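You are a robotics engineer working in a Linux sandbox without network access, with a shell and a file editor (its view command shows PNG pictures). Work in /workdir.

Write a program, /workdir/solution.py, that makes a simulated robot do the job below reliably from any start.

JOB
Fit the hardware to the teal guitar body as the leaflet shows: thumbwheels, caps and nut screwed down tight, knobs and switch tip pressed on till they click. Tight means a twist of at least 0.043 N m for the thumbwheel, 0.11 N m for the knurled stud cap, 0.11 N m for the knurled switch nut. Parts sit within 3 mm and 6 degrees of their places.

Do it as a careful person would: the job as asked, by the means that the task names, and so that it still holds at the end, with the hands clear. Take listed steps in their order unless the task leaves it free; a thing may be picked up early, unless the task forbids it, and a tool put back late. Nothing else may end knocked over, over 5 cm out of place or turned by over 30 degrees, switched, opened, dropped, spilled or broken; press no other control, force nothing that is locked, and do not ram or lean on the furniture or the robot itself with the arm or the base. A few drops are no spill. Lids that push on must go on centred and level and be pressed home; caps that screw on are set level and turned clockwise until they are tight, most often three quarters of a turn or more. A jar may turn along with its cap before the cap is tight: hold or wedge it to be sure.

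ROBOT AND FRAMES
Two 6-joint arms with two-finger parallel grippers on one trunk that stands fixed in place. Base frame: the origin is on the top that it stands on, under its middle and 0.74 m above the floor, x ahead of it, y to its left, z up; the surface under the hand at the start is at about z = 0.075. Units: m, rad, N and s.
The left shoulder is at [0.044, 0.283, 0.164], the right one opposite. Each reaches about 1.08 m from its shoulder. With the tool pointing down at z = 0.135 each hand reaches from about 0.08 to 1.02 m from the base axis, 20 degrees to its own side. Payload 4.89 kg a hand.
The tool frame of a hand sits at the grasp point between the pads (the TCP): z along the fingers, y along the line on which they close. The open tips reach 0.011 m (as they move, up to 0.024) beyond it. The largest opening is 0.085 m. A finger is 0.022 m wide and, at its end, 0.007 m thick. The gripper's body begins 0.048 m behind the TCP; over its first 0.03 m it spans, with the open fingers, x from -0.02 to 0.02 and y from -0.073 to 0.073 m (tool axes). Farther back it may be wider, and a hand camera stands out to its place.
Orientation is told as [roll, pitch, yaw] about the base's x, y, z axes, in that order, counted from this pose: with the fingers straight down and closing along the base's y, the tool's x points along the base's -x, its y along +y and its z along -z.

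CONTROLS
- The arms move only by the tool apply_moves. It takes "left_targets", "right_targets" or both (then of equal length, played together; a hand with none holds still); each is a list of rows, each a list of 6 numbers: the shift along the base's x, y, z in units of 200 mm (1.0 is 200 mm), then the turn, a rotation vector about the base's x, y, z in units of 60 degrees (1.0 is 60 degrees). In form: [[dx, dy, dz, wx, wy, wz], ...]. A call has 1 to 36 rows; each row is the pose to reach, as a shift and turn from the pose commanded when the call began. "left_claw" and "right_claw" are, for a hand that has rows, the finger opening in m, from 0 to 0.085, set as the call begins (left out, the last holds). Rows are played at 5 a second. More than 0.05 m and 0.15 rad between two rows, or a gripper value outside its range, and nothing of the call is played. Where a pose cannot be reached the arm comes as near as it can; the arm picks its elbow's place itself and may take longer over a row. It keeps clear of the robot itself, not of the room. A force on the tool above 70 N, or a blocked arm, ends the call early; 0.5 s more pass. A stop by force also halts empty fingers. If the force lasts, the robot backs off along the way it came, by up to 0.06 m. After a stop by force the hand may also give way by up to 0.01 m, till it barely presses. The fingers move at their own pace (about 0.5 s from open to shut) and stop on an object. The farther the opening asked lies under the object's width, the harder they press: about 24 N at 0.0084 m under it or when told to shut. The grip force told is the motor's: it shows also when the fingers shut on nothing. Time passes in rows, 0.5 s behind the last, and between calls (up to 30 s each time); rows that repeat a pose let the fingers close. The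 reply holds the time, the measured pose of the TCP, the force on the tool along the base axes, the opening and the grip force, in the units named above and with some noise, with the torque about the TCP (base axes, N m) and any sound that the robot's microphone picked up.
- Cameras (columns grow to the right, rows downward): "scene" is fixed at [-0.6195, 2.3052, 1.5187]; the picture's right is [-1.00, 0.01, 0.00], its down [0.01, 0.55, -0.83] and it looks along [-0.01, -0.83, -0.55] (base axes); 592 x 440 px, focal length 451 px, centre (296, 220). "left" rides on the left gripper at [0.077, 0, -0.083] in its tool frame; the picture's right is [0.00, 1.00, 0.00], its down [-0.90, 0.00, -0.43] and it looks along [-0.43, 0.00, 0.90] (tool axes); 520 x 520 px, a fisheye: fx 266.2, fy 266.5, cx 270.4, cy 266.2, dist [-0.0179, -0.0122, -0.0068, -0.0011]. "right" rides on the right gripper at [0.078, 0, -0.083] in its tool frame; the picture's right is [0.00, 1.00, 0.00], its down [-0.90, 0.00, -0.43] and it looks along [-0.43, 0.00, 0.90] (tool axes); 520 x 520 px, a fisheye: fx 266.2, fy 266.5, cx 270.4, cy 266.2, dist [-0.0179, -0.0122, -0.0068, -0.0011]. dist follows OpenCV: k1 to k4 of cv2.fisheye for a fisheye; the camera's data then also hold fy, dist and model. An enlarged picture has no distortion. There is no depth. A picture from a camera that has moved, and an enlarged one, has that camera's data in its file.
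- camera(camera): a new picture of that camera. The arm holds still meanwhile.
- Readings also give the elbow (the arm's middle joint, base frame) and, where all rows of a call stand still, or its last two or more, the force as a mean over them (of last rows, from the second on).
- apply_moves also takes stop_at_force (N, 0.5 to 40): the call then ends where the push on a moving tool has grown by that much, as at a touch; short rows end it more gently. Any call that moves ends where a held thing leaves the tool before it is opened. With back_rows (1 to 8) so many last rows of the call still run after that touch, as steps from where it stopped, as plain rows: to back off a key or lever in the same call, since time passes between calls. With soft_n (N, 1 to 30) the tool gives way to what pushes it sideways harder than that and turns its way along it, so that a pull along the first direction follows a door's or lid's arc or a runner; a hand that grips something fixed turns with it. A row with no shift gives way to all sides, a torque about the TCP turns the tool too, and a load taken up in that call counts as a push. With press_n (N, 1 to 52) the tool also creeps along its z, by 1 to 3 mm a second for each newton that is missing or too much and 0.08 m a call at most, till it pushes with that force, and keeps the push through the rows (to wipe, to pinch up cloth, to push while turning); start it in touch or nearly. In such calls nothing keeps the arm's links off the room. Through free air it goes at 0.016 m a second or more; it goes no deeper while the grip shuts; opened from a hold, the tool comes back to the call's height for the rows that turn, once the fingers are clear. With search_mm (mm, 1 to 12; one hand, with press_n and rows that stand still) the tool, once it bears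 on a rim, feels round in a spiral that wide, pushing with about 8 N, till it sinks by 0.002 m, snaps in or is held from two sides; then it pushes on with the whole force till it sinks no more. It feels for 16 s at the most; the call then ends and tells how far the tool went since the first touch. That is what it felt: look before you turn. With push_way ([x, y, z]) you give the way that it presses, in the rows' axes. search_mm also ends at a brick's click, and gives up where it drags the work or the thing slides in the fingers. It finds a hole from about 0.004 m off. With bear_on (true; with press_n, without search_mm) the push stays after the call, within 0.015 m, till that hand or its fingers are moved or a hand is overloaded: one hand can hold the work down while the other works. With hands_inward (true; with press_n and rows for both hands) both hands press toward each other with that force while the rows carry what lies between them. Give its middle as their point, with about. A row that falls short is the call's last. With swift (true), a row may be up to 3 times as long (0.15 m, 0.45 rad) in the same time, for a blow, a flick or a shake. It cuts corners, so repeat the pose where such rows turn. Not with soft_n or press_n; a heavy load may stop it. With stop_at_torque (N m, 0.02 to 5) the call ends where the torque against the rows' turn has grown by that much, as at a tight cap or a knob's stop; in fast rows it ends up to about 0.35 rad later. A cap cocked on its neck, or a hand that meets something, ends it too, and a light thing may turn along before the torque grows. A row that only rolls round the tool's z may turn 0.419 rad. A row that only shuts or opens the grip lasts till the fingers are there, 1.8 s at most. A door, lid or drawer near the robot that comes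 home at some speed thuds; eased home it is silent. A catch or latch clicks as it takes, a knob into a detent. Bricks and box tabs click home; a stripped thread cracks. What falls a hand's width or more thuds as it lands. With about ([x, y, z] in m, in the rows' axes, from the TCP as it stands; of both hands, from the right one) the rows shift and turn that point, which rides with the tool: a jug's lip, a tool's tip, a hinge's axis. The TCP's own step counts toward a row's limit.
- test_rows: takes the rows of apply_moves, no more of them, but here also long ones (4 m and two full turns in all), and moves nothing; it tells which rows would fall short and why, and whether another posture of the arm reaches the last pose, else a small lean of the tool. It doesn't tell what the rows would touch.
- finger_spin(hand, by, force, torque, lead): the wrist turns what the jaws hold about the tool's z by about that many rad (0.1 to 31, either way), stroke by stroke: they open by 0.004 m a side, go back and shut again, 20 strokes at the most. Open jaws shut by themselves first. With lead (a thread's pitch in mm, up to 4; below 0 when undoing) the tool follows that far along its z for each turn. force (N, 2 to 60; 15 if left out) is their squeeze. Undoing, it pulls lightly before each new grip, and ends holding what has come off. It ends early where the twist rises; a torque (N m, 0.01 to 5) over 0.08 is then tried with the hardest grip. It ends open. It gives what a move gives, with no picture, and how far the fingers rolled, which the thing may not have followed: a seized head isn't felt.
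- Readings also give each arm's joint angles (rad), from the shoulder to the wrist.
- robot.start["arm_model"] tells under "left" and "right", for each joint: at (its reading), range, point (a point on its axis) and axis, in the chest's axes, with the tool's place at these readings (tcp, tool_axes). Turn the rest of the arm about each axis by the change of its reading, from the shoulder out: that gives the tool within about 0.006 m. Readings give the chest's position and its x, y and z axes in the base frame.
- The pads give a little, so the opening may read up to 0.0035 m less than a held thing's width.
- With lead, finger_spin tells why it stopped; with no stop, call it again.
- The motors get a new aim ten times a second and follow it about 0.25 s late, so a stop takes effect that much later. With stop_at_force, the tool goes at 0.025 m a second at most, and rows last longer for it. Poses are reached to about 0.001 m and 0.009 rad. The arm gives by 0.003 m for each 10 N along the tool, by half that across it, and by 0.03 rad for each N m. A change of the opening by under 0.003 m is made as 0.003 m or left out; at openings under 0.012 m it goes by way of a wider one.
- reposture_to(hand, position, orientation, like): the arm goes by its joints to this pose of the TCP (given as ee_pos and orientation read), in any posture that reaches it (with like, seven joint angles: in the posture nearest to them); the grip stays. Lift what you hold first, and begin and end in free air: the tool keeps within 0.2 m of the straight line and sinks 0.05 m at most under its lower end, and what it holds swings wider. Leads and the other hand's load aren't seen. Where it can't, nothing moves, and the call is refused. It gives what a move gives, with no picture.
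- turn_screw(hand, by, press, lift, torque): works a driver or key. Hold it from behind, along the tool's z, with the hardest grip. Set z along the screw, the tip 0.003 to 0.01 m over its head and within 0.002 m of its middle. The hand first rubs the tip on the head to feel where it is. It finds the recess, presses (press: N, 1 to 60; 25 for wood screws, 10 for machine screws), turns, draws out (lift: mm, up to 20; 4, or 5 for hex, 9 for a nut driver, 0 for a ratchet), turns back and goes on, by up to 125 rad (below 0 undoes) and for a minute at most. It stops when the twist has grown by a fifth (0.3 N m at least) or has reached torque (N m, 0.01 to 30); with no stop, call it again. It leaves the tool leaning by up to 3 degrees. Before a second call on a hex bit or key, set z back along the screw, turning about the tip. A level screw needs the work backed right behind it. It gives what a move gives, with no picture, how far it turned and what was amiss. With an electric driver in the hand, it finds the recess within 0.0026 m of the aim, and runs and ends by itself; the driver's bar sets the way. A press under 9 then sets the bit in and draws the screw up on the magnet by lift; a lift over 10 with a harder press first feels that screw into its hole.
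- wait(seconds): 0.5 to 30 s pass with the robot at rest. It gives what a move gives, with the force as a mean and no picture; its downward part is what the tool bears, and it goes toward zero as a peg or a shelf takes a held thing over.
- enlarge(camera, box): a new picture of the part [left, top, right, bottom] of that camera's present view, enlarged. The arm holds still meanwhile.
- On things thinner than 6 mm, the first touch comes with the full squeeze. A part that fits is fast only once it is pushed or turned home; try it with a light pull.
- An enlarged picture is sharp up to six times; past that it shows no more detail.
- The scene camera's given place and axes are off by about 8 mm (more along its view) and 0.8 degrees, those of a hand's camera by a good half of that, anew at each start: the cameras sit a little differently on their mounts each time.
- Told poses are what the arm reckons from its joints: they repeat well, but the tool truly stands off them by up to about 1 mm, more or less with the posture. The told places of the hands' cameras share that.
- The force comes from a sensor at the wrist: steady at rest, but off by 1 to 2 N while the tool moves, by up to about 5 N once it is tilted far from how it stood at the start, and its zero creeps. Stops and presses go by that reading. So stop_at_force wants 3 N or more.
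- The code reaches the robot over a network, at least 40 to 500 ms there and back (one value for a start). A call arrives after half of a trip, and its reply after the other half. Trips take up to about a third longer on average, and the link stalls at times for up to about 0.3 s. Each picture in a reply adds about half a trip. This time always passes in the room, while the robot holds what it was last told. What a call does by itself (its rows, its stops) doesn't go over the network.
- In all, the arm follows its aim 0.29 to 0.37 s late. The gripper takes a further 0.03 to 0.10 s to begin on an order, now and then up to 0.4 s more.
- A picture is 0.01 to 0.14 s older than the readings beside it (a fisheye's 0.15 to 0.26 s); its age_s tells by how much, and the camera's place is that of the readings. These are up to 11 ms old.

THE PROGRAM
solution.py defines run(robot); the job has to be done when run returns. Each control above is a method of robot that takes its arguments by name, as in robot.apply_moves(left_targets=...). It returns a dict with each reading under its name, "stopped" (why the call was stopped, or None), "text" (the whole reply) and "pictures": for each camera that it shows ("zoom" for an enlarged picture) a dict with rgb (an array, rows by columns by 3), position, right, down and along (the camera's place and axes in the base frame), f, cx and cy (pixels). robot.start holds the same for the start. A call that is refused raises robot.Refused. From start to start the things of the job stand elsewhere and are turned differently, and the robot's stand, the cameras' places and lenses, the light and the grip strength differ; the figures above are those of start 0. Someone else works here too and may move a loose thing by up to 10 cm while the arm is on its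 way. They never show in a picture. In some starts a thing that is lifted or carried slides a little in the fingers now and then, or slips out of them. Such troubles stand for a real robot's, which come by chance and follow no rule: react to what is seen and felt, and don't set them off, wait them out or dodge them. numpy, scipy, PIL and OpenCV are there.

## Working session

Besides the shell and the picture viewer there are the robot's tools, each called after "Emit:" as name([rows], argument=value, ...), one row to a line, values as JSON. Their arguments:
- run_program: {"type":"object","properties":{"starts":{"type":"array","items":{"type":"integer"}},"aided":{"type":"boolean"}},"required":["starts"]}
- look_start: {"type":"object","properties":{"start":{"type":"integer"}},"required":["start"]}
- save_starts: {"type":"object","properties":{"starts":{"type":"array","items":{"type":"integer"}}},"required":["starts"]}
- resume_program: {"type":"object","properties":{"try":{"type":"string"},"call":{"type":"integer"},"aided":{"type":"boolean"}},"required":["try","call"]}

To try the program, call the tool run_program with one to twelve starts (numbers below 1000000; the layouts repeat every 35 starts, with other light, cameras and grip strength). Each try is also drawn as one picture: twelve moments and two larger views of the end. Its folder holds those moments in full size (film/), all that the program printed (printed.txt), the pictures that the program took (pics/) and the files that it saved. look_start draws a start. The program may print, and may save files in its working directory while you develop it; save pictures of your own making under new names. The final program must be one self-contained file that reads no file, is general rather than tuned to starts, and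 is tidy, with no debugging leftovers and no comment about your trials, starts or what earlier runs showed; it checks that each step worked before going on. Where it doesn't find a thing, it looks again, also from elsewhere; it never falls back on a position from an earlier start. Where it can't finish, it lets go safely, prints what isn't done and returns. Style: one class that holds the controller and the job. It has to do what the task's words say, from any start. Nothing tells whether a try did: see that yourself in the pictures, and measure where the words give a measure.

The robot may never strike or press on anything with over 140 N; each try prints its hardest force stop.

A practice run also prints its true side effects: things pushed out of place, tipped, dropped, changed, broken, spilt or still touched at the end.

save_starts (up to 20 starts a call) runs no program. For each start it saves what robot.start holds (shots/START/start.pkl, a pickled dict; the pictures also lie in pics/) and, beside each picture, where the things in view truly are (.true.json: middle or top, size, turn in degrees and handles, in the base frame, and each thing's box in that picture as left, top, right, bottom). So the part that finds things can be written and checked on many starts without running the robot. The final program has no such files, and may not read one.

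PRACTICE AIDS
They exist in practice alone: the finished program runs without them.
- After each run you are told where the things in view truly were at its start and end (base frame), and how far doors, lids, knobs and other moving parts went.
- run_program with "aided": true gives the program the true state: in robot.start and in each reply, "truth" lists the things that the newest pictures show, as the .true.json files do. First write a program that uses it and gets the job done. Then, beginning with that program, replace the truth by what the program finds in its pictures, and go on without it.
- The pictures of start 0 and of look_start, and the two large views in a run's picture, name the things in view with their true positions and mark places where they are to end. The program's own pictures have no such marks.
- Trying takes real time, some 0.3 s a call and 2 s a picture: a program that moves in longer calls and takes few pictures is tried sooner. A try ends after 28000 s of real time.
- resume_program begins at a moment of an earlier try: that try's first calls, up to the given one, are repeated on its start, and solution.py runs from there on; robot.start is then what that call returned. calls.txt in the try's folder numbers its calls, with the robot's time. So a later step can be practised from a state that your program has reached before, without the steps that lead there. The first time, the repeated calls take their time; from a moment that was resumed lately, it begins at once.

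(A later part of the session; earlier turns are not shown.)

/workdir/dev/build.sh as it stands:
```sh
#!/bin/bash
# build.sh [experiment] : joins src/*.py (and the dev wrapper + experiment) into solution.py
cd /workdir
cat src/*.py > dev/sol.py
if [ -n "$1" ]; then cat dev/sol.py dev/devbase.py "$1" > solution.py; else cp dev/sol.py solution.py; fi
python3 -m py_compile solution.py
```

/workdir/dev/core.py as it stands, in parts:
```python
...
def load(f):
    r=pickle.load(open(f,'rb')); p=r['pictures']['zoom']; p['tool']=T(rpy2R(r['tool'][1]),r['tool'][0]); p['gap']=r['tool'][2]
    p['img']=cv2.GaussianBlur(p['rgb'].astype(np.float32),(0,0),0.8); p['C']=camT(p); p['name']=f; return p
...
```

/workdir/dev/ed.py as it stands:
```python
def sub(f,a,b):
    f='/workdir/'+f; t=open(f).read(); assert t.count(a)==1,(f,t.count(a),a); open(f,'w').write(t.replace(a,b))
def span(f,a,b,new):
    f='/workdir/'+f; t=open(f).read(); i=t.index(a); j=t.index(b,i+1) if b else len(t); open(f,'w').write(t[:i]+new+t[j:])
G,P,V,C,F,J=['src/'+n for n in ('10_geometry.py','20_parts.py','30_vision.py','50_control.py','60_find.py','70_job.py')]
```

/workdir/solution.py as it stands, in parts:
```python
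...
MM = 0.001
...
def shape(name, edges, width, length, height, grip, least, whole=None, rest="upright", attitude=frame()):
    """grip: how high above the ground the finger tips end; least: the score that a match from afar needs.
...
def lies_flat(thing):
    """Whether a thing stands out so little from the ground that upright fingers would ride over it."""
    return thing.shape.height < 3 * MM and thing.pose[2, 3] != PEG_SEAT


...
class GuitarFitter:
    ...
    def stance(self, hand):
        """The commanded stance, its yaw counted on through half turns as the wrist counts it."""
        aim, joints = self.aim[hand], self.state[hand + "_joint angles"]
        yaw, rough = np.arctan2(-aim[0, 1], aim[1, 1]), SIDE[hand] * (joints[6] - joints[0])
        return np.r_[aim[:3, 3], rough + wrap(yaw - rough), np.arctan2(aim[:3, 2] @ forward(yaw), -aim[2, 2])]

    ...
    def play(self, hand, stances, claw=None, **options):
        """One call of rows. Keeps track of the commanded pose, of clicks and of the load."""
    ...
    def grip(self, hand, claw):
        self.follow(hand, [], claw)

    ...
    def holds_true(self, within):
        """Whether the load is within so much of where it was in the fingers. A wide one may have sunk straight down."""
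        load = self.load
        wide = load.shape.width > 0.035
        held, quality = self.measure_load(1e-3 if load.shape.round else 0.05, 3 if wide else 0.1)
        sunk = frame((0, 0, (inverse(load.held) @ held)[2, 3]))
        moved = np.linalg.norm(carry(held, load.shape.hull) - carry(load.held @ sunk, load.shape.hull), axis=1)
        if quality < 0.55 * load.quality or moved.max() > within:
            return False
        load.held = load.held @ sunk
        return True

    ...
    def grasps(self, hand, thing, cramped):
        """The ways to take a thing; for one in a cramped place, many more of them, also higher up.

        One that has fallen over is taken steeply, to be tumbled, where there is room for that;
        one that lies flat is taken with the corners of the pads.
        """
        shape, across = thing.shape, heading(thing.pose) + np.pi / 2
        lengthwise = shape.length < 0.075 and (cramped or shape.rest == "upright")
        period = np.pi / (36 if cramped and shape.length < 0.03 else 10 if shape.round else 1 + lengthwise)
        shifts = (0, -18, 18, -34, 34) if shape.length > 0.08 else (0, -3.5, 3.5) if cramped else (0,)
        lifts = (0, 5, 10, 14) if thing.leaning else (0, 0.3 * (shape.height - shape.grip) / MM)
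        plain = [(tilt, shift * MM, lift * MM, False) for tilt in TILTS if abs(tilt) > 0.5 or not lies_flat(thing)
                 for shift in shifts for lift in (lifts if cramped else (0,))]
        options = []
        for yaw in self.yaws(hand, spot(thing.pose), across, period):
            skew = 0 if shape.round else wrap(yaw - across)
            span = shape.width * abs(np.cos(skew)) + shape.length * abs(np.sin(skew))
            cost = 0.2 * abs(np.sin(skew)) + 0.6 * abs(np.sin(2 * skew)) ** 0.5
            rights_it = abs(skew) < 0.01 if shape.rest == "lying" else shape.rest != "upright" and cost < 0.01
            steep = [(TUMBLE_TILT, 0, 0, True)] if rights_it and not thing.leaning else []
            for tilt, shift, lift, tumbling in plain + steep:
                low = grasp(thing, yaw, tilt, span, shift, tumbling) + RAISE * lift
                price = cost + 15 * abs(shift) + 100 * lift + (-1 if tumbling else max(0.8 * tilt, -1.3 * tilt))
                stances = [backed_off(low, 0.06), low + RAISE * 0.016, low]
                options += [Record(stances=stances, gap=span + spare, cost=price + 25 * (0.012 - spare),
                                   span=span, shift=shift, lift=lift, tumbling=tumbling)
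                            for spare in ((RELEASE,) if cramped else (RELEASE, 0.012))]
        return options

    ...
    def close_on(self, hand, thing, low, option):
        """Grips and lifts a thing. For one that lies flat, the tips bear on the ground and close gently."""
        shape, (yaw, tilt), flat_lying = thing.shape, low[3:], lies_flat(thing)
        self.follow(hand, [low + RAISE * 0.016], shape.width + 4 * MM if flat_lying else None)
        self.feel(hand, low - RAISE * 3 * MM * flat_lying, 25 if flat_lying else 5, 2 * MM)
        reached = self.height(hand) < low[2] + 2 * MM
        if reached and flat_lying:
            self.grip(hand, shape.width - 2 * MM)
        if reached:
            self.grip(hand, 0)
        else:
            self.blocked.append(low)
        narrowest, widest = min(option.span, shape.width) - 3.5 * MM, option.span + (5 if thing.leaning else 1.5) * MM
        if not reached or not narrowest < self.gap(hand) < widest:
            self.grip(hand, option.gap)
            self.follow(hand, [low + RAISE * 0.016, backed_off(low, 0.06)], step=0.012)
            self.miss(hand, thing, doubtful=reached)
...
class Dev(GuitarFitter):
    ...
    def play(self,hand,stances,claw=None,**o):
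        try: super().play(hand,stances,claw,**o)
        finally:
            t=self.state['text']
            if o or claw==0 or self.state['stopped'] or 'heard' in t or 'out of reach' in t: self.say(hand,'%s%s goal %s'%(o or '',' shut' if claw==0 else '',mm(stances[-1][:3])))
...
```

Emit:
run_program(starts=[25,60,3,16], aided=true)

```text
start 25: the program ran to its end; ended at 251 s after 171 calls; force stops 0; side effects: none; picture: runs/040_start25/film.png
truly, at the start (base frame, m): black pickup middle [0.518, 0.437, 0.013], turned -112.0 degrees; pickup ring middle [0.228, 0.335, 0.004], turned 156.0 degrees; silver pickup middle [0.388, 0.295, 0.013], turned -41.0 degrees; pickup ring middle [0.36, 0.395, 0.004], turned 110.0 degrees; saddle bridge middle [0.184, 0.109, 0.007], turned 175.0 degrees; tailpiece middle [0.108, 0.225, 0.008], turned 130.0 degrees; round switch plate middle [0.358, -0.3, 0.018], turned -74.0 degrees; thumbwheel middle [0.416, -0.283, 0.02], turned -74.0 degrees; knurled stud cap middle [0.224, -0.312, 0.006], turned 111.0 degrees; thumbwheel middle [0.432, -0.341, 0.02], turned -74.0 degrees; knurled stud cap middle [0.215, -0.064, 0.006], turned 32.0 degrees; knurled switch nut middle [0.375, -0.357, 0.02], turned -74.0 degrees; gold control knob middle [0.516, -0.381, 0.008], turned 26.0 degrees; gold control knob middle [0.285, -0.332, 0.008], turned -164.0 degrees; black control knob middle [0.28, -0.261, 0.008], turned 18.0 degrees; guard rail middle [0.539, -0.51, 0.074], turned 0.0 degrees
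truly, at the end (base frame, m): black pickup middle [0.518, 0.437, 0.013], turned -112.0 degrees; pickup ring middle [0.228, 0.335, 0.004], turned 156.0 degrees; silver pickup middle [0.388, 0.295, 0.013], turned -41.0 degrees; pickup ring middle [0.36, 0.395, 0.004], turned 110.0 degrees; saddle bridge middle [0.184, 0.109, 0.007], turned 175.0 degrees; tailpiece middle [0.108, 0.225, 0.008], turned 130.0 degrees; round switch plate middle [0.483, -0.14, 0.043], turned -22.0 degrees; thumbwheel middle [0.416, -0.283, 0.02], turned -74.0 degrees; thumbwheel middle [0.432, -0.341, 0.02], turned -74.0 degrees; knurled stud cap middle [0.215, -0.064, 0.006], turned 32.0 degrees; knurled switch nut middle [0.375, -0.357, 0.02], turned -74.0 degrees; gold control knob middle [0.516, -0.381, 0.008], turned 26.0 degrees; gold control knob middle [0.285, -0.332, 0.008], turned -164.0 degrees; black control knob middle [0.28, -0.261, 0.008], turned 18.0 degrees; teal guitar body middle [0.4, 0.001, 0.032], turned -90.0 degrees; peg board middle [0.395, -0.32, 0.011], turned -74.0 degrees

start 60: the program ran to its end; ended at 300 s after 196 calls; force stops 0; side effects: none; picture: runs/040_start60/film.png
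truly, at the start (base frame, m): black pickup middle [0.518, 0.437, 0.013], turned -112.0 degrees; pickup ring middle [0.228, 0.335, 0.004], turned 156.0 degrees; silver pickup middle [0.388, 0.295, 0.013], turned -41.0 degrees; pickup ring middle [0.36, 0.395, 0.004], turned 110.0 degrees; saddle bridge middle [0.184, 0.109, 0.007], turned 175.0 degrees; round switch plate middle [0.358, -0.3, 0.018], turned -74.0 degrees; thumbwheel middle [0.416, -0.283, 0.02], turned -74.0 degrees; knurled stud cap middle [0.224, -0.312, 0.006], turned 111.0 degrees; thumbwheel middle [0.432, -0.341, 0.02], turned -74.0 degrees; knurled stud cap middle [0.215, -0.064, 0.006], turned 32.0 degrees; knurled switch nut middle [0.375, -0.357, 0.02], turned -74.0 degrees; switch tip middle [0.121, -0.176, 0.005], turned -123.0 degrees; gold control knob middle [0.516, -0.381, 0.008], turned 26.0 degrees; gold control knob middle [0.285, -0.332, 0.008], turned -164.0 degrees; black control knob middle [0.28, -0.261, 0.008], turned 18.0 degrees; guitar body leaflet middle [0.678, 0.0, 0.208], turned -92.0 degrees
truly, at the end (base frame, m): black pickup middle [0.518, 0.437, 0.013], turned -112.0 degrees; pickup ring middle [0.228, 0.335, 0.004], turned 156.0 degrees; silver pickup middle [0.388, 0.295, 0.013], turned -41.0 degrees; pickup ring middle [0.36, 0.395, 0.004], turned 110.0 degrees; saddle bridge middle [0.184, 0.109, 0.007], turned 175.0 degrees; round switch plate middle [0.482, -0.141, 0.043], turned 95.0 degrees; thumbwheel middle [0.416, -0.283, 0.02], turned -74.0 degrees; knurled stud cap middle [0.224, -0.312, 0.006], turned 111.0 degrees; thumbwheel middle [0.432, -0.341, 0.02], turned -74.0 degrees; knurled stud cap middle [0.215, -0.064, 0.006], turned 32.0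 degrees; knurled switch nut middle [0.375, -0.357, 0.02], turned -74.0 degrees; gold control knob middle [0.516, -0.381, 0.008], turned 26.0 degrees; gold control knob middle [0.285, -0.332, 0.008], turned -164.0 degrees; black control knob middle [0.28, -0.261, 0.008], turned 18.0 degrees; teal guitar body middle [0.4, 0.001, 0.032], turned -90.0 degrees; peg board middle [0.395, -0.32, 0.011], turned -74.0 degrees
Trying again: the switch plate slipped out of the fingers.
Trying again: there is no room for the fingers round the switch plate.

start 3: the program ran to its end; ended at 370 s after 199 calls; force stops 0; side effects: gb plate is still touched; picture: runs/040_start3/film.png
truly, at the start (base frame, m): black pickup middle [0.448, 0.465, 0.013], turned 72.0 degrees; pickup ring middle [0.211, 0.307, 0.004], turned -157.0 degrees; silver pickup middle [0.591, 0.331, 0.013], turned 172.0 degrees; pickup ring middle [0.462, 0.343, 0.004], turned -120.0 degrees; saddle bridge middle [0.2, 0.467, 0.007], turned 144.0 degrees; tailpiece middle [0.329, 0.345, 0.008], turned 101.0 degrees; round switch plate middle [0.466, -0.282, 0.018], turned -74.0 degrees; thumbwheel middle [0.524, -0.265, 0.02], turned -74.0 degrees; knurled stud cap middle [0.337, -0.303, 0.006], turned 91.0 degrees; thumbwheel middle [0.541, -0.323, 0.02], turned -74.0 degrees; knurled stud cap middle [0.363, -0.194, 0.006], turned -171.0 degrees; knurled switch nut middle [0.483, -0.34, 0.02], turned -74.0 degrees; switch tip middle [0.219, -0.169, 0.005], turned -86.0 degrees; gold control knob middle [0.32, -0.209, 0.008], turned 172.0 degrees; gold control knob middle [0.388, -0.318, 0.008], turned 140.0 degrees; black control knob middle [0.379, -0.267, 0.008], turned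 -153.0 degrees
truly, at the end (base frame, m): black pickup middle [0.448, 0.465, 0.013], turned 72.0 degrees; pickup ring middle [0.211, 0.307, 0.004], turned -157.0 degrees; silver pickup middle [0.591, 0.331, 0.013], turned 172.0 degrees; pickup ring middle [0.462, 0.343, 0.004], turned -120.0 degrees; saddle bridge middle [0.2, 0.467, 0.007], turned 144.0 degrees; tailpiece middle [0.329, 0.345, 0.008], turned 101.0 degrees; round switch plate middle [0.453, -0.236, 0.001], turned 123.0 degrees; thumbwheel middle [0.524, -0.265, 0.02], turned -74.0 degrees; knurled stud cap middle [0.337, -0.303, 0.006], turned 91.0 degrees; thumbwheel middle [0.541, -0.323, 0.02], turned -74.0 degrees; knurled stud cap middle [0.363, -0.194, 0.006], turned -171.0 degrees; knurled switch nut middle [0.483, -0.34, 0.02], turned -74.0 degrees; switch tip middle [0.219, -0.169, 0.005], turned -86.0 degrees; gold control knob middle [0.32, -0.209, 0.008], turned 172.0 degrees; gold control knob middle [0.388, -0.318, 0.008], turned 140.0 degrees; black control knob middle [0.379, -0.267, 0.008], turned -153.0 degrees
Trying again: the right arm did not get where it was sent.
Trying again: the switch plate slipped out of the fingers.
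Trying again: the right arm did not get where it was sent.
Trying again: the switch plate is not where it was seen.
Trying again: the right arm did not get where it was sent.

start 16: the program ran to its end; ended at 296 s after 186 calls; force stops 0; side effects: none; picture: runs/040_start16/film.png
truly, at the start (base frame, m): black pickup middle [0.237, 0.655, 0.013], turned -117.0 degrees; pickup ring middle [0.183, 0.491, 0.004], turned 86.0 degrees; silver pickup middle [0.554, 0.579, 0.013], turned -71.0 degrees; pickup ring middle [0.45, 0.697, 0.004], turned -74.0 degrees; saddle bridge middle [0.202, 0.357, 0.007], turned 111.0 degrees; tailpiece middle [0.404, 0.565, 0.008], turned 16.0 degrees; round switch plate middle [0.519, -0.023, 0.018], turned -92.0 degrees; thumbwheel middle [0.579, -0.025, 0.02], turned -92.0 degrees; knurled stud cap middle [0.17, 0.051, 0.006], turned 16.0 degrees; thumbwheel middle [0.577, -0.085, 0.02], turned -92.0 degrees; knurled stud cap middle [0.397, -0.09, 0.006], turned 72.0 degrees; knurled switch nut middle [0.517, -0.083, 0.02], turned -92.0 degrees; switch tip middle [0.39, -0.035, 0.005], turned -106.0 degrees; gold control knob middle [0.583, -0.155, 0.008], turned 104.0 degrees; gold control knob middle [0.401, 0.005, 0.008], turned 22.0 degrees; black control knob middle [0.467, -0.17, 0.008], turned -2.0 degrees
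truly, at the end (base frame, m): black pickup middle [0.237, 0.655, 0.013], turned -117.0 degrees; pickup ring middle [0.183, 0.491, 0.004], turned 86.0 degrees; silver pickup middle [0.554, 0.579, 0.013], turned -71.0 degrees; pickup ring middle [0.45, 0.697, 0.004], turned -74.0 degrees; saddle bridge middle [0.202, 0.357, 0.007], turned 111.0 degrees; tailpiece middle [0.404, 0.565, 0.008], turned 16.0 degrees; round switch plate middle [0.532, 0.111, 0.043], turned -142.0 degrees; thumbwheel middle [0.579, -0.025, 0.02], turned -92.0 degrees; knurled stud cap middle [0.17, 0.051, 0.006], turned 16.0 degrees; thumbwheel middle [0.577, -0.085, 0.02], turned -92.0 degrees; knurled stud cap middle [0.397, -0.09, 0.006], turned 72.0 degrees; knurled switch nut middle [0.517, -0.083, 0.02], turned -92.0 degrees; switch tip middle [0.39, -0.035, 0.005], turned -106.0 degrees; gold control knob middle [0.583, -0.155, 0.008], turned 104.0 degrees; gold control knob middle [0.401, 0.005, 0.008], turned 22.0 degrees; black control knob middle [0.467, -0.17, 0.008], turned -2.0 degrees
Trying again: the left arm did not get where it was sent.
Trying again: the switch plate is not where it was seen.
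```

```bash
cd /workdir; for s in 25 60 3 16; do echo == $s; grep "TOOK\|TROUB\|DONE\|>>>\|Late\|Error\|LOST\|shut goal\|gauge" runs/040_start$s/log.txt | sed 's/goal \[[^]]*\]//; s/Tz [-0-9.]*//' | cut -c1-150; done
```

```text
== 25
     shut  c72 t88 [ 358.3 -300.1   38.1] [0.004, 0.0, 0.0] F [0.3, 0.6, 3.0]  gap 32.8 g24 | 
TOOK 0 True [-0.2  0.  20.7]
     shut  c92 t119 [ 209.9 -175.3   25.6] [-0.002, 0.597, 0.523] F [1.3, -1.2, 11.7]  gap 32.8 g22 | 
TOOK 1 True [-10.2  -0.1  24.1]
     shut  c112 t152 [ 258.9 -199.    25.6] [0.0, 0.591, 0.524] F [0.0, 2.7, 11.5]  gap 32.8 g24 | 
TOOK 2 True [-9.7 -0.  24.2]
     shut  c132 t183 [ 209.  -174.2   25.5] [0.0, 0.595, 0.522] F [1.3, -0.3, 11.8]  gap 32.8 g22 | 
TOOK 3 True [-10.2  -0.1  23.8]
     shut  c152 t216 [ 259.6 -199.1   25.7] [0.0, 0.595, 0.524] F [3.6, 0.2, 11.1]  gap 32.8 g24 | 
  gauge switch plate 4N foot 0.3
DONE
== 60
     shut  c72 t87 [ 357.8 -299.1   37.6] [0.002, -0.002, 0.0] F [-0.1, -0.2, -0.3]  gap 32.7 g32 | 
TOOK 0 True [-0.2 -0.  20.2]
     shut  c92 t119 [ 209.9 -175.9   25.5] [0.0, 0.601, 0.526] F [-0.8, -2.3, 12.8]  gap 32.7 g28 | 
TOOK 1 True [-10.3  -0.1  23.9]
TROUBLE 2 the right arm did not get where it was sent
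TROUBLE 3 the switch plate is not where it was seen
     shut  c133 t183 [ 285.5 -181.7   25.5] [0.0, 0.602, 1.26] F [-0.8, -2.3, 11.8]  gap 33.3 g28 | 
    LOST since (0.285-0.182j) c136 t186 [ 295.1 -150.1   86.1] [-0.005, 0.595, 1.253] F [-0.3, -1.1, -0.8]  gap 0.0 g6 | stopped in row 4 (right hand)
>>> Trying again: the switch plate slipped out of the fingers.
>>> Trying again: there is no room for the fingers round the switch plate.
     shut  c177 t265 [ 252.8 -191.7   25.4] [0.0, 0.602, 0.619] F [0.1, -2.2, 15.2]  gap 32.7 g28 | 
  gauge switch plate 4N foot 0.2
DONE
== 3
     shut  c72 t120 [ 466.3 -282.4   37.7] [-0.002, 0.002, 0.0] F [0.1, 0.4, -0.2]  gap 32.9 g33 | 
TOOK 0 True [-0.1  0.  20.3]
TROUBLE 1 the right arm did not get where it was sent
     shut  c104 t181 [ 435.5 -206.2   26. ] [0.0, 0.602, 0.312] F [-1.3, 3.2, 13.3]  gap 31.6 g34 | 
    LOST since (0.434-0.206j) c106 t183 [ 434.4 -206.7   30.9] [0.002, 0.599, 0.314] F [-1.6, 1.0, 0.1]  gap 0.0 g27 | stopped in row 3 (right hand): 
TROUBLE 2 the switch plate slipped out of the fingers
     shut  c126 t224 [ 434.  -207.3   25.8] [-0.005, 0.599, 0.311] F [0.6, -0.7, 10.2]  gap 31.2 g31 | 
    LOST since (0.433-0.207j) c128 t226 [ 432.6 -207.5   34.9] [-0.003, 0.6, 0.31] F [-1.8, 1.1, -0.8]  gap 0.0 g24 | stopped in row 4 (right hand): t
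TROUBLE 3 the switch plate slipped out of the fingers
>>> Trying again: the right arm did not get where it was sent.
     shut  c156 t283 [ 429.2 -216.    25.3] [0.0, 0.601, -0.627] F [0.2, -0.3, 12.9]  gap 33.1 g30 | 
    LOST since (0.428-0.216j) c159 t287 [ 454.8 -235.5   86.1] [0.005, 0.595, -0.627] F [0.2, 0.1, 1.5]  gap 0.0 g27 | stopped in row 3 (right hand): 
>>> Trying again: the switch plate slipped out of the fingers.
>>> Trying again: the right arm did not get where it was sent.
>>> Trying again: the switch plate is not where it was seen.
>>> Trying again: the right arm did not get where it was sent.
    g.carry_out(step); log('DONE')
    if self.state['time']>self.cap: raise Late()
<run_path>.Late
== 16
     shut  c78 t103 [519.5 -23.6  37.5] [0.0, -0.002, 0.625] F [-0.1, 0.0, 0.7]  gap 33.5 g40 | 
TOOK 0 True [-0.1  0.  20.1]
     shut  c98 t137 [309.9 -50.2  25.6] [0.0, 0.593, 0.632] F [-0.2, 1.2, 10.3]  gap 32.7 g39 | 
TOOK 1 True [-10.2  -0.2  23.9]
TROUBLE 2 the left arm did not get where it was sent
TROUBLE 3 the switch plate is not where it was seen
>>> Trying again: the left arm did not get where it was sent.
>>> Trying again: the switch plate is not where it was seen.
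     shut  c167 t257 [361.4 -20.1  25.5] [0.001, 0.602, -0.314] F [-0.8, -1.1, 8.3]  gap 32.7 g37 | 
  gauge switch plate 4N foot 0.3
DONE
```

```bash
cd /workdir && for s in 3 16; do echo == $s; grep -B4 "did not get where" runs/040_start$s/log.txt | sed 's/Tz [-0-9.]*//' | cut -c1-330 | head -14; done; grep -B4 "no room" runs/040_start60/log.txt | cut -c1-250; grep "held v" runs/040_start*/log.txt | cut -c1-130 | awk 'NR%2==1' | head -20
```

```text
== 3
  go right [ 434.  -202.9   25.7] y0.31 t0.60 gap 46 room 8.9 tests 1 cpu 0.8 
  sight v20 switch plate upright True [ 430.5 -204.6    0. ] r[  0.   0. -90.] d [ 0.5 -0.3] q ['1.00']
    {'stop_at_force': 25} goal [ 434.5 -203.3   22.7] c90 t157 [ 434.6 -203.4   24.8] [0.0, 0.604, 0.311] F [-2.9, 0.2, 6.9]  gap 37.9 g0 | 
     goal [ 434.5 -203.3   22.7] c91 t159 [ 436.4 -203.1   26.6] [-0.012, 0.6, 0.304] F [-2.0, 1.5, 3.1]  gap 31.9 g0 | stopped in row 3 (right hand): the held thing left the tool; the commanded pose is now the measured one
TROUBLE 1 the right arm did not get where it was sent
--
  go right [ 430.5 -210.1   25.7] y0.31 t0.60 gap 46 room 13.8 tests 1 cpu 0.8 
  sight v30 switch plate upright True [ 426.9 -211.7    0. ] r[ 0.  0. -0.] d [ 0.3 -0.3] q ['1.00']
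    {'stop_at_force': 25} goal [ 430.9 -210.4   22.7] c146 t262 [ 430.7 -210.4   24.8] [-0.002, 0.604, 0.314] F [-3.0, -0.1, 9.6]  gap 37.9 g0 | 
     goal [ 430.9 -210.4   22.7] c147 t265 [ 431.8 -210.3   25.5] [0.0, 0.6, 0.315] F [-1.6, 0.1, 2.5]  gap 31.9 g5 | stopped in row 3 (right hand): the held thing left the tool; the commanded pose is now the measured one
>>> Trying again: the right arm did not get where it was sent.
--
  go right [ 422.3 -240.    25.7] y-0.00 t0.60 gap 46 room 10.2 tests 1 cpu 0.9 
  sight v35 switch plate upright True [ 418.7 -239.1    0. ] r[ 0.  0. -0.] d [0.5 0.9] q ['1.00']
== 16
  go left [308.4  18.7  25.7] y-0.63 t0.60 gap 46 room 30.0 tests 2 cpu 0.8 
  sight v26 switch plate upright True [304.2  21.1   0. ] r[  0.    0.  -53.8] d [-0.8 -0.1] q ['1.00']
    {'stop_at_force': 25} goal [307.6  18.6  22.7] c120 t177 [307.6  18.8  24.8] [0.0, 0.607, -0.628] F [-0.2, 0.2, 8.3]  gap 38.1 g0 | 
     goal [307.6  18.6  22.7] c121 t179 [308.5  18.2  25.2] [0.0, 0.606, -0.628] F [0.8, -1.3, 1.3]  gap 33.2 g3 | stopped in row 3 (left hand): the held thing left the tool; the commanded pose is now the measured one
TROUBLE 2 the left arm did not get where it was sent
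--
  go left [333.2  -2.1  25.7] y-0.63 t0.60 gap 46 room 25.0 tests 1 cpu 0.7 
  sight v30 switch plate upright True [330.    0.3   0. ] r[0. 0. 0.] d [ 0.1 -0.1] q ['1.00']
    {'stop_at_force': 25} goal [333.4  -2.2  22.7] c141 t212 [333.5  -2.3  24.7] [0.0, 0.602, -0.627] F [-0.1, -0.1, 7.4]  gap 38.3 g0 | 
     goal [333.4  -2.2  22.7] c142 t214 [334.1  -2.9  25.5] [0.0, 0.602, -0.627] F [0.6, -1.3, 1.3]  gap 33.2 g3 | stopped in row 3 (left hand): the held thing left the tool; the commanded pose is now the measured one
>>> Trying again: the left arm did not get where it was sent.
    {'stop_at_force': 3.5} goal [ 250.4 -146.4    8.9] c157 t229 [ 250.6 -146.5   12.4] [-0.003, 0.0, 0.798] F [0.8, -0.7, 1.5] Tz 0.0 gap 85.2 g0 | stopped in row 16 (right hand): force
    {'press_n': 4, 'push_way': [0, 0, -1]} goal [ 208.9 -163.6   12.4] c158 t234 [ 209.  -163.9   12.3] [-0.007, 0.0, 0.8] F [1.4, 1.0, 4.0] Tz 0.05 gap 85.2 g0 | 
stock v33 shelf 0.575982159990102 kit [ 0.23 -0.43] board [ 395.4 -320.6]
    saddle bridge [184 109   0] 0.86; black pickup [517 437   0] 0.79; pickup ring [229 334   0] 0.87; silver pickup [387 295   0] 0.73; tailpiece [108 224   0] 0.72; pickup ring [360 395   0] 0.82; gold knob [ 515 -381    0] 0.96; gold knob [ 285 -3
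>>> Trying again: there is no room for the fingers round the switch plate.
runs/040_start16/log.txt:  held v21 [-0.1  0.  20.1] d [0.2 0.3 0. ] r[ 0. -0. -0.] q0.99
runs/040_start16/log.txt:  held v24 [-10.3  -0.2  23.9] d [0.3 0.6 0. ] r[0. 0. 0.] q0.94
runs/040_start16/log.txt:  held v35 [-10.9  -0.1  23.4] d [-0.3  0.   0. ] r[ 0. -0. -0.] q0.95
runs/040_start16/log.txt:  held v38 [-10.9  -0.1  23.3] d [-0.   0.1  0. ] r[ 0. -0. -0.] q0.85
runs/040_start25/log.txt:  held v19 [-0.2  0.  20.7] d [-0.  0. -0.] r[-0. -0.  0.] q1.00
runs/040_start25/log.txt:  held v22 [-10.2  -0.1  24.1] d [-0.1 -0.  -0. ] r[-0. -0.  0.] q0.96
runs/040_start25/log.txt:  held v25 [-9.7 -0.1 24.2] d [ 0. -0.  0.] r[0. 0. 0.] q0.92
runs/040_start25/log.txt:  held v28 [-10.3   0.1  23.8] d [-0.1  0.   0. ] r[ 0. -0. -0.] q0.89
runs/040_start25/log.txt:  held v31 [-9.6  0.  24.4] d [ 0. -0.  0.] r[ 0. -0. -0.] q0.88
runs/040_start3/log.txt:  held v18 [-0.1  0.  20.3] d [-0.2  0.1 -0. ] r[-0.  0. -0.] q1.00
runs/040_start3/log.txt:  held v23 [-9.4  0.1 25.1] d [ 0.1 -1.2  0. ] r[ 0. -0. -0.] q0.96
runs/040_start3/log.txt:  held v32 [-10.   -0.3  23.8] d [-0.   0.2  0. ] r[ 0. -0. -0.] q0.96
runs/040_start60/log.txt:  held v19 [-0.2  0.1 20.2] d [-0.1 -0.  -0. ] r[-0.  0. -0.] q1.00
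runs/040_start60/log.txt:  held v22 [-10.3  -0.1  23.9] d [-0.  0.  0.] r[ 0. -0. -0.] q0.86
runs/040_start60/log.txt:  held v35 [-10.8   0.1  23.4] d [-0.2  0.3  0. ] r[0. 0. 0.] q0.96
runs/040_start60/log.txt:  held v38 [-10.8   0.1  23.3] d [0. 0. 0.] r[-0.  0. -0.] q0.89
```

```bash
cd /workdir/dev && python3 - <<'E'
from ed import *
sub(J,'''            self.grip(hand, shape.width - 2 * MM)
''','''            self.play(hand, [self.stance(hand)] * 2, shape.width - 2 * MM)
''')
sub(J,'if abs(tilt) > 0.5 or not lies_flat(thing)','if abs(tilt) > 0.7 or not lies_flat(thing)')
sub(F,'wide = load.shape.width > 0.035','wide = load.shape.width > 0.03')
E
cd .. && dev/build.sh && awk 'length>120{print FILENAME": "FNR}' solution.py; cp solution.py dev/final_C.py; md5sum solution.py; sed -n '/def play/,/def follow/p' solution.py
```

```text
2e6a38a1046bf9b9a6f3622f55b77737  solution.py
    def play(self, hand, stances, claw=None, **options):
        """One call of rows. Keeps track of the commanded pose, of clicks and of the load."""
        if claw is not None:
            options[hand + "_claw"] = float(np.clip(claw, 0, FULL_OPEN))
        rows, start = self.rows(hand, stances), spot(self.aim[hand])
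        lead_in = np.linspace(0, rows[0], int(np.linalg.norm(rows[0][3:]) / 0.135) + 2)[1:-1].tolist()
        self.state = self.robot.apply_moves(**{hand + "_targets": lead_in + rows}, **options)
        self.clicked |= any(line.startswith("heard") and ("snap" in line or "click" in line)
                            for line in self.state["text"].split("\n"))
        aim, tool = pose_of(stances[-1]), self.tool(hand)
        if "stop_at_force" in options and self.state["stopped"]:
            aim[2, 3] = tool[2, 3]
        give = (4 + 0.3 * np.linalg.norm(self.state[hand + "_wrist_force"])) * MM
        astray = np.linalg.norm(tool[:3, 3] - aim[:3, 3]) > give or np.abs(tool - aim)[:3, :3].max() > 0.05
        feeling, stopped = "stop_at_force" in options, self.state["stopped"]
        moved_by_itself = "press_n" in options or (stopped and astray if feeling else stopped or astray)
        self.aim[hand] = tool if moved_by_itself else aim
        if self.load and self.load.hand == hand and self.gap(hand) < self.load.gap - 3 * MM:
            self.lose_load(start)

    def follow(self, hand, waypoints, claw=None, step=0.04):
```

```bash
cd /workdir && md5sum solution.py dev/final_C.py dev/final_B.py && wc -l solution.py && python3 -c "import ast;ast.parse(open('solution.py').read())" && diff dev/final_B.py dev/final_C.py
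```

```text
2e6a38a1046bf9b9a6f3622f55b77737  solution.py
2e6a38a1046bf9b9a6f3622f55b77737  dev/final_C.py
8329169c714d95598ebee1fae651345a  dev/final_B.py
1777 solution.py
413a414,418
> def lies_flat(thing):
>     """Whether a thing stands out so little from the ground that upright fingers would ride over it."""
>     return thing.shape.height < 3 * MM and thing.pose[2, 3] != PEG_SEAT
> 
> 
925,927c930,934
<         astray = np.linalg.norm(tool[:3, 3] - aim[:3, 3]) > 4 * MM or np.abs(tool - aim)[:3, :3].max() > 0.05
<         pressing = "stop_at_force" in options and not self.state["stopped"]
<         self.aim[hand] = tool if astray and not pressing or "press_n" in options else aim
---
>         give = (4 + 0.3 * np.linalg.norm(self.state[hand + "_wrist_force"])) * MM
>         astray = np.linalg.norm(tool[:3, 3] - aim[:3, 3]) > give or np.abs(tool - aim)[:3, :3].max() > 0.05
>         feeling, stopped = "stop_at_force" in options, self.state["stopped"]
>         moved_by_itself = "press_n" in options or (stopped and astray if feeling else stopped or astray)
>         self.aim[hand] = tool if moved_by_itself else aim
1375c1382
<         wide = load.shape.width > 0.035
---
>         wide = load.shape.width > 0.03
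1389c1396,1397
<         One that has fallen over is taken steeply, to be tumbled, where there is room for that.
---
>         One that has fallen over is taken steeply, to be tumbled, where there is room for that;
>         one that lies flat is taken with the corners of the pads.
1396,1397c1404,1405
<         plain = [(tilt, shift * MM, lift * MM, False)
<                  for tilt in TILTS for shift in shifts for lift in (lifts if cramped else (0,))]
---
>         plain = [(tilt, shift * MM, lift * MM, False) for tilt in TILTS if abs(tilt) > 0.7 or not lies_flat(thing)
>                  for shift in shifts for lift in (lifts if cramped else (0,))]
1484,1486c1492,1495
<         shape, (yaw, tilt) = thing.shape, low[3:]
<         self.follow(hand, [low + RAISE * 0.016])
<         self.feel(hand, low, 5, 2 * MM)
---
>         """Grips and lifts a thing. For one that lies flat, the tips bear on the ground and close gently."""
>         shape, (yaw, tilt), flat_lying = thing.shape, low[3:], lies_flat(thing)
>         self.follow(hand, [low + RAISE * 0.016], shape.width + 4 * MM if flat_lying else None)
>         self.feel(hand, low - RAISE * 3 * MM * flat_lying, 25 if flat_lying else 5, 2 * MM)
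1487a1497,1498
>         if reached and flat_lying:
>             self.play(hand, [self.stance(hand)] * 2, shape.width - 2 * MM)
1503c1514
<                            tumbling=option.tumbling, origin=thing.pose, yaw=yaw, handy=not odd)
---
>                            tumbling=option.tumbling, origin=thing.pose, yaw=yaw, handy=flat_lying or not odd)
1505c1516
<         self.feel(hand, low + RAISE * 0.016, 14, 4 * MM)
---
>         self.feel(hand, low + RAISE * 0.016, 28 if flat_lying else 14, 4 * MM)
```

Emit:
run_program(starts=[27,28,29,30])

```text
start 27: the program ran to its end; ended at 2535 s after 1084 calls; force stops 0; side effects: none; picture: runs/041_start27/film.png
truly, at the start (base frame, m): black pickup middle [0.556, 0.593, 0.013], turned 1.0 degrees; pickup ring middle [0.32, 0.491, 0.004], turned -147.0 degrees; silver pickup middle [0.416, 0.619, 0.013], turned 118.0 degrees; pickup ring middle [0.188, 0.39, 0.004], turned -22.0 degrees; saddle bridge middle [0.529, 0.5, 0.007], turned -91.0 degrees; tailpiece middle [0.212, 0.604, 0.008], turned -84.0 degrees; round switch plate middle [0.484, -0.072, 0.018], turned -95.0 degrees; thumbwheel middle [0.543, -0.077, 0.02], turned -95.0 degrees; knurled stud cap middle [0.199, -0.084, 0.006], turned 18.0 degrees; thumbwheel middle [0.538, -0.137, 0.02], turned -95.0 degrees; knurled switch nut middle [0.478, -0.131, 0.02], turned -95.0 degrees; switch tip middle [0.163, -0.009, 0.005], turned 58.0 degrees; gold control knob middle [0.338, -0.077, 0.008], turned -3.0 degrees; gold control knob middle [0.389, -0.145, 0.008], turned 124.0 degrees; black control knob middle [0.348, -0.222, 0.008], turned -47.0 degrees; black control knob middle [0.411, -0.088, 0.008], turned 43.0 degrees
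truly, at the end (base frame, m): black pickup middle [0.397, 0.121, 0.043], turned -89.0 degrees; pickup ring middle [0.394, 0.215, 0.046], turned 91.0 degrees; silver pickup middle [0.394, 0.215, 0.043], turned 91.0 degrees; pickup ring middle [0.397, 0.122, 0.046], turned -89.0 degrees; saddle bridge middle [0.394, 0.266, 0.058], turned -89.0 degrees; tailpiece middle [0.392, 0.314, 0.052], turned -89.0 degrees; round switch plate middle [0.48, 0.06, 0.043], turned -90.0 degrees; thumbwheel middle [0.431, 0.266, 0.049], turned -94.0 degrees; knurled stud cap middle [0.352, 0.314, 0.061], turned 61.0 degrees; thumbwheel middle [0.357, 0.264, 0.049], turned -94.0 degrees; knurled switch nut middle [0.48, 0.061, 0.047], turned -79.0 degrees; switch tip middle [0.48, 0.061, 0.063], turned -112.0 degrees; gold control knob middle [0.305, 0.227, 0.053], turned 37.0 degrees; gold control knob middle [0.276, 0.274, 0.053], turned 175.0 degrees; black control knob middle [0.297, 0.323, 0.053], turned 54.0 degrees; black control knob middle [0.324, 0.369, 0.053], turned 96.0 degrees
Trying again: the saddle bridge slipped out of the fingers.
Trying again: the fingers did not get round the stud cap.
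Trying again: the pickup ring slipped out of the fingers.
Trying again: there is no room for the fingers round the pickup ring.
Trying again: the black knob has to be taken anew.
All parts are fitted.

start 28: the program ran to its end; ended at 2321 s after 857 calls; force stops 0; side effects: none; picture: runs/041_start28/film.png
truly, at the start (base frame, m): black pickup middle [0.212, 0.42, 0.013], turned 72.0 degrees; pickup ring middle [0.509, 0.319, 0.004], turned -96.0 degrees; silver pickup middle [0.595, 0.354, 0.013], turned 175.0 degrees; pickup ring middle [0.453, 0.405, 0.004], turned -68.0 degrees; saddle bridge middle [0.366, 0.37, 0.007], turned -171.0 degrees; tailpiece middle [0.548, 0.476, 0.008], turned 179.0 degrees; round switch plate middle [0.526, -0.238, 0.018], turned -104.0 degrees; thumbwheel middle [0.584, -0.252, 0.02], turned -104.0 degrees; knurled stud cap middle [0.188, -0.01, 0.006], turned 158.0 degrees; thumbwheel middle [0.57, -0.31, 0.02], turned -104.0 degrees; knurled stud cap middle [0.308, -0.195, 0.006], turned -37.0 degrees; knurled switch nut middle [0.512, -0.296, 0.02], turned -104.0 degrees; switch tip middle [0.41, -0.257, 0.005], turned -30.0 degrees; gold control knob middle [0.348, -0.288, 0.008], turned 44.0 degrees; gold control knob middle [0.185, -0.269, 0.008], turned 19.0 degrees; black control knob middle [0.402, -0.337, 0.008], turned -108.0 degrees
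truly, at the end (base frame, m): black pickup middle [0.449, -0.03, 0.043], turned 91.0 degrees; pickup ring middle [0.449, -0.031, 0.046], turned -89.0 degrees; silver pickup middle [0.447, 0.064, 0.043], turned 91.0 degrees; pickup ring middle [0.447, 0.064, 0.046], turned -89.0 degrees; saddle bridge middle [0.446, 0.115, 0.058], turned 90.0 degrees; tailpiece middle [0.447, 0.165, 0.052], turned 91.0 degrees; round switch plate middle [0.532, -0.089, 0.043], turned 133.0 degrees; thumbwheel middle [0.484, 0.115, 0.049], turned -60.0 degrees; knurled stud cap middle [0.487, 0.165, 0.061], turned 164.0 degrees; thumbwheel middle [0.41, 0.114, 0.049], turned -56.0 degrees; knurled stud cap middle [0.405, 0.164, 0.061], turned -21.0 degrees; knurled switch nut middle [0.532, -0.09, 0.047], turned -88.0 degrees; switch tip middle [0.532, -0.09, 0.063], turned -111.0 degrees; gold control knob middle [0.357, 0.077, 0.053], turned 91.0 degrees; gold control knob middle [0.328, 0.125, 0.053], turned 52.0 degrees; black control knob middle [0.377, 0.22, 0.053], turned 36.0 degrees
Trying again: the stud cap has to be taken anew.
All parts are fitted.

start 29: the program ran to its end; ended at 2337 s after 968 calls; force stops 0; side effects: none; picture: runs/041_start29/film.png
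truly, at the start (base frame, m): black pickup middle [0.507, 0.492, 0.013], turned -43.0 degrees; pickup ring middle [0.451, 0.317, 0.004], turned -98.0 degrees; silver pickup middle [0.55, 0.374, 0.013], turned 22.0 degrees; pickup ring middle [0.346, 0.411, 0.004], turned -173.0 degrees; saddle bridge middle [0.25, 0.305, 0.007], turned -104.0 degrees; tailpiece middle [0.217, 0.134, 0.008], turned 151.0 degrees; round switch plate middle [0.415, -0.221, 0.018], turned -104.0 degrees; thumbwheel middle [0.474, -0.236, 0.02], turned -104.0 degrees; knurled stud cap middle [0.264, -0.123, 0.006], turned 99.0 degrees; thumbwheel middle [0.459, -0.294, 0.02], turned -104.0 degrees; knurled stud cap middle [0.243, -0.208, 0.006], turned -73.0 degrees; knurled switch nut middle [0.4, -0.279, 0.02], turned -104.0 degrees; switch tip middle [0.561, -0.256, 0.005], turned 92.0 degrees; gold control knob middle [0.162, -0.197, 0.008], turned -5.0 degrees; gold control knob middle [0.58, -0.335, 0.008], turned 157.0 degrees; black control knob middle [0.169, 0.05, 0.008], turned 142.0 degrees
truly, at the end (base frame, m): black pickup middle [0.446, -0.028, 0.043], turned -90.0 degrees; pickup ring middle [0.446, 0.064, 0.046], turned -89.0 degrees; silver pickup middle [0.446, 0.065, 0.043], turned 90.0 degrees; pickup ring middle [0.445, -0.028, 0.046], turned 90.0 degrees; saddle bridge middle [0.445, 0.115, 0.058], turned -90.0 degrees; tailpiece middle [0.446, 0.165, 0.052], turned -90.0 degrees; round switch plate middle [0.529, -0.09, 0.043], turned 176.0 degrees; thumbwheel middle [0.409, 0.115, 0.049], turned -112.0 degrees; knurled stud cap middle [0.487, 0.165, 0.061], turned 92.0 degrees; thumbwheel middle [0.483, 0.115, 0.049], turned -65.0 degrees; knurled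 stud cap middle [0.405, 0.165, 0.061], turned -111.0 degrees; knurled switch nut middle [0.528, -0.091, 0.047], turned -86.0 degrees; switch tip middle [0.528, -0.091, 0.062], turned -147.0 degrees; gold control knob middle [0.356, 0.079, 0.053], turned 3.0 degrees; gold control knob middle [0.523, -0.185, 0.013], turned -60.0 degrees; black control knob middle [0.169, 0.05, 0.008], turned 142.0 degrees
Trying again: the thumbwheel has to be taken anew.
Trying again: the fingers did not get round the thumbwheel.
Trying again: the gold knob slipped out of the fingers.
Stopping: no gold knob is to be seen.
Not done: gold knob, black knob, black knob.

start 30: the program ran to its end; ended at 2448 s after 912 calls; force stops 0; side effects: none; picture: runs/041_start30/film.png
truly, at the start (base frame, m): black pickup middle [0.492, 0.439, 0.013], turned 147.0 degrees; pickup ring middle [0.38, 0.436, 0.004], turned -90.0 degrees; silver pickup middle [0.281, 0.406, 0.013], turned -103.0 degrees; pickup ring middle [0.47, 0.563, 0.004], turned -180.0 degrees; saddle bridge middle [0.227, 0.491, 0.007], turned 145.0 degrees; tailpiece middle [0.104, 0.186, 0.008], turned -46.0 degrees; round switch plate middle [0.373, -0.149, 0.018], turned -82.0 degrees; thumbwheel middle [0.432, -0.14, 0.02], turned -82.0 degrees; knurled stud cap middle [0.542, -0.231, 0.006], turned -60.0 degrees; thumbwheel middle [0.44, -0.2, 0.02], turned -82.0 degrees; knurled stud cap middle [0.196, 0.123, 0.006], turned -14.0 degrees; knurled switch nut middle [0.381, -0.208, 0.02], turned -82.0 degrees; switch tip middle [0.199, 0.086, 0.005], turned -32.0 degrees; gold control knob middle [0.257, -0.154, 0.008], turned 59.0 degrees; gold control knob middle [0.26, -0.234,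 0.008], turned 30.0 degrees; black control knob middle [0.089, -0.029, 0.008], turned -172.0 degrees
truly, at the end (base frame, m): black pickup middle [0.397, 0.071, 0.043], turned 90.0 degrees; pickup ring middle [0.398, 0.07, 0.046], turned -90.0 degrees; silver pickup middle [0.396, 0.165, 0.043], turned -90.0 degrees; pickup ring middle [0.397, 0.164, 0.046], turned 90.0 degrees; saddle bridge middle [0.395, 0.214, 0.058], turned 90.0 degrees; tailpiece middle [0.395, 0.265, 0.052], turned 90.0 degrees; round switch plate middle [0.478, 0.009, 0.043], turned 46.0 degrees; thumbwheel middle [0.359, 0.215, 0.049], turned -44.0 degrees; knurled stud cap middle [0.437, 0.265, 0.061], turned -35.0 degrees; thumbwheel middle [0.433, 0.215, 0.049], turned -48.0 degrees; knurled stud cap middle [0.355, 0.265, 0.061], turned 24.0 degrees; knurled switch nut middle [0.478, 0.009, 0.047], turned -73.0 degrees; switch tip middle [0.478, 0.009, 0.063], turned 157.0 degrees; gold control knob middle [0.278, 0.226, 0.053], turned 98.0 degrees; gold control knob middle [0.306, 0.179, 0.053], turned 115.0 degrees; black control knob middle [0.299, 0.275, 0.053], turned 5.0 degrees
Trying again: the fingers did not get round the stud cap.
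All parts are fitted.
```

```bash
cd /workdir && cat runs/041_start29/printed.txt && tail -90 runs/041_start29/calls.txt | cut -c1-200 && ls runs/041_start29/pics | tail -40
```

```text
Trying again: the thumbwheel has to be taken anew.
Trying again: the fingers did not get round the thumbwheel.
Trying again: the gold knob slipped out of the fingers.
Stopping: no gold knob is to be seen.
Not done: gold knob, black knob, black knob.
879 2232.6 s apply_moves
880 2232.7 s enlarge
881 2232.8 s test_rows
882 2236.3 s apply_moves
883 2237.6 s apply_moves
884 2237.6 s test_rows
885 2239.3 s apply_moves
886 2240.7 s apply_moves
887 2240.7 s enlarge
888 2240.8 s test_rows
889 2242.9 s apply_moves
890 2244.2 s apply_moves
891 2244.2 s enlarge
892 2244.3 s test_rows
893 2247.1 s apply_moves
894 2248.4 s apply_moves
895 2248.4 s enlarge
896 2248.5 s test_rows
897 2250.6 s apply_moves
898 2251.9 s apply_moves
899 2252.0 s enlarge
900 2252.1 s test_rows
901 2254.8 s apply_moves
902 2256.1 s apply_moves
903 2256.1 s enlarge
904 2256.2 s test_rows
905 2258.3 s apply_moves
906 2259.7 s apply_moves
907 2259.7 s enlarge
908 2259.8 s test_rows
909 2262.7 s apply_moves
910 2264.0 s apply_moves
911 2264.1 s enlarge
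912 2270.8 s test_rows
913 2274.1 s apply_moves
914 2275.4 s apply_moves
915 2275.5 s test_rows
916 2277.2 s apply_moves
917 2278.5 s apply_moves
918 2278.5 s enlarge
919 2278.6 s test_rows
920 2280.7 s apply_moves
921 2282.0 s apply_moves
922 2282.1 s enlarge
923 2282.2 s test_rows
924 2284.9 s apply_moves
925 2286.2 s apply_moves
926 2286.2 s enlarge
927 2286.3 s test_rows
928 2288.4 s apply_moves
929 2289.7 s apply_moves
930 2289.8 s enlarge
931 2289.9 s test_rows
932 2292.6 s apply_moves
933 2293.9 s apply_moves
934 2293.9 s enlarge
935 2294.1 s test_rows
936 2296.2 s apply_moves
937 2297.5 s apply_moves
938 2297.5 s enlarge
939 2297.6 s test_rows
940 2300.5 s apply_moves
941 2301.8 s apply_moves
942 2301.9 s enlarge
943 2302.0 s test_rows
944 2305.5 s apply_moves
945 2306.8 s apply_moves
946 2306.9 s test_rows
947 2308.6 s apply_moves
948 2309.9 s apply_moves
949 2309.9 s enlarge
950 2310.0 s test_rows
951 2312.2 s apply_moves
952 2313.5 s apply_moves
953 2313.5 s enlarge
954 2313.6 s test_rows
955 2316.3 s apply_moves
956 2317.6 s apply_moves
957 2317.7 s enlarge
958 2317.8 s test_rows
959 2319.9 s apply_moves
960 2321.2 s apply_moves
961 2321.2 s enlarge
962 2321.3 s test_rows
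963 2324.2 s apply_moves
964 2325.6 s apply_moves
965 2325.6 s enlarge
966 2332.2 s test_rows
967 2335.5 s apply_moves
968 2336.8 s apply_moves
913_zoom.json
913_zoom.png
920_zoom.json
920_zoom.png
924_zoom.json
924_zoom.png
928_zoom.json
928_zoom.png
932_zoom.json
932_zoom.png
936_zoom.json
936_zoom.png
943_zoom.json
943_zoom.png
947_zoom.json
947_zoom.png
951_zoom.json
951_zoom.png
955_zoom.json
955_zoom.png
960_zoom.json
960_zoom.png
964_zoom.json
964_zoom.png
968_zoom.json
968_zoom.png
975_zoom.json
975_zoom.png
979_zoom.json
979_zoom.png
983_zoom.json
983_zoom.png
987_zoom.json
987_zoom.png
991_zoom.json
991_zoom.png
995_zoom.json
995_zoom.png
999_zoom.json
999_zoom.png
```

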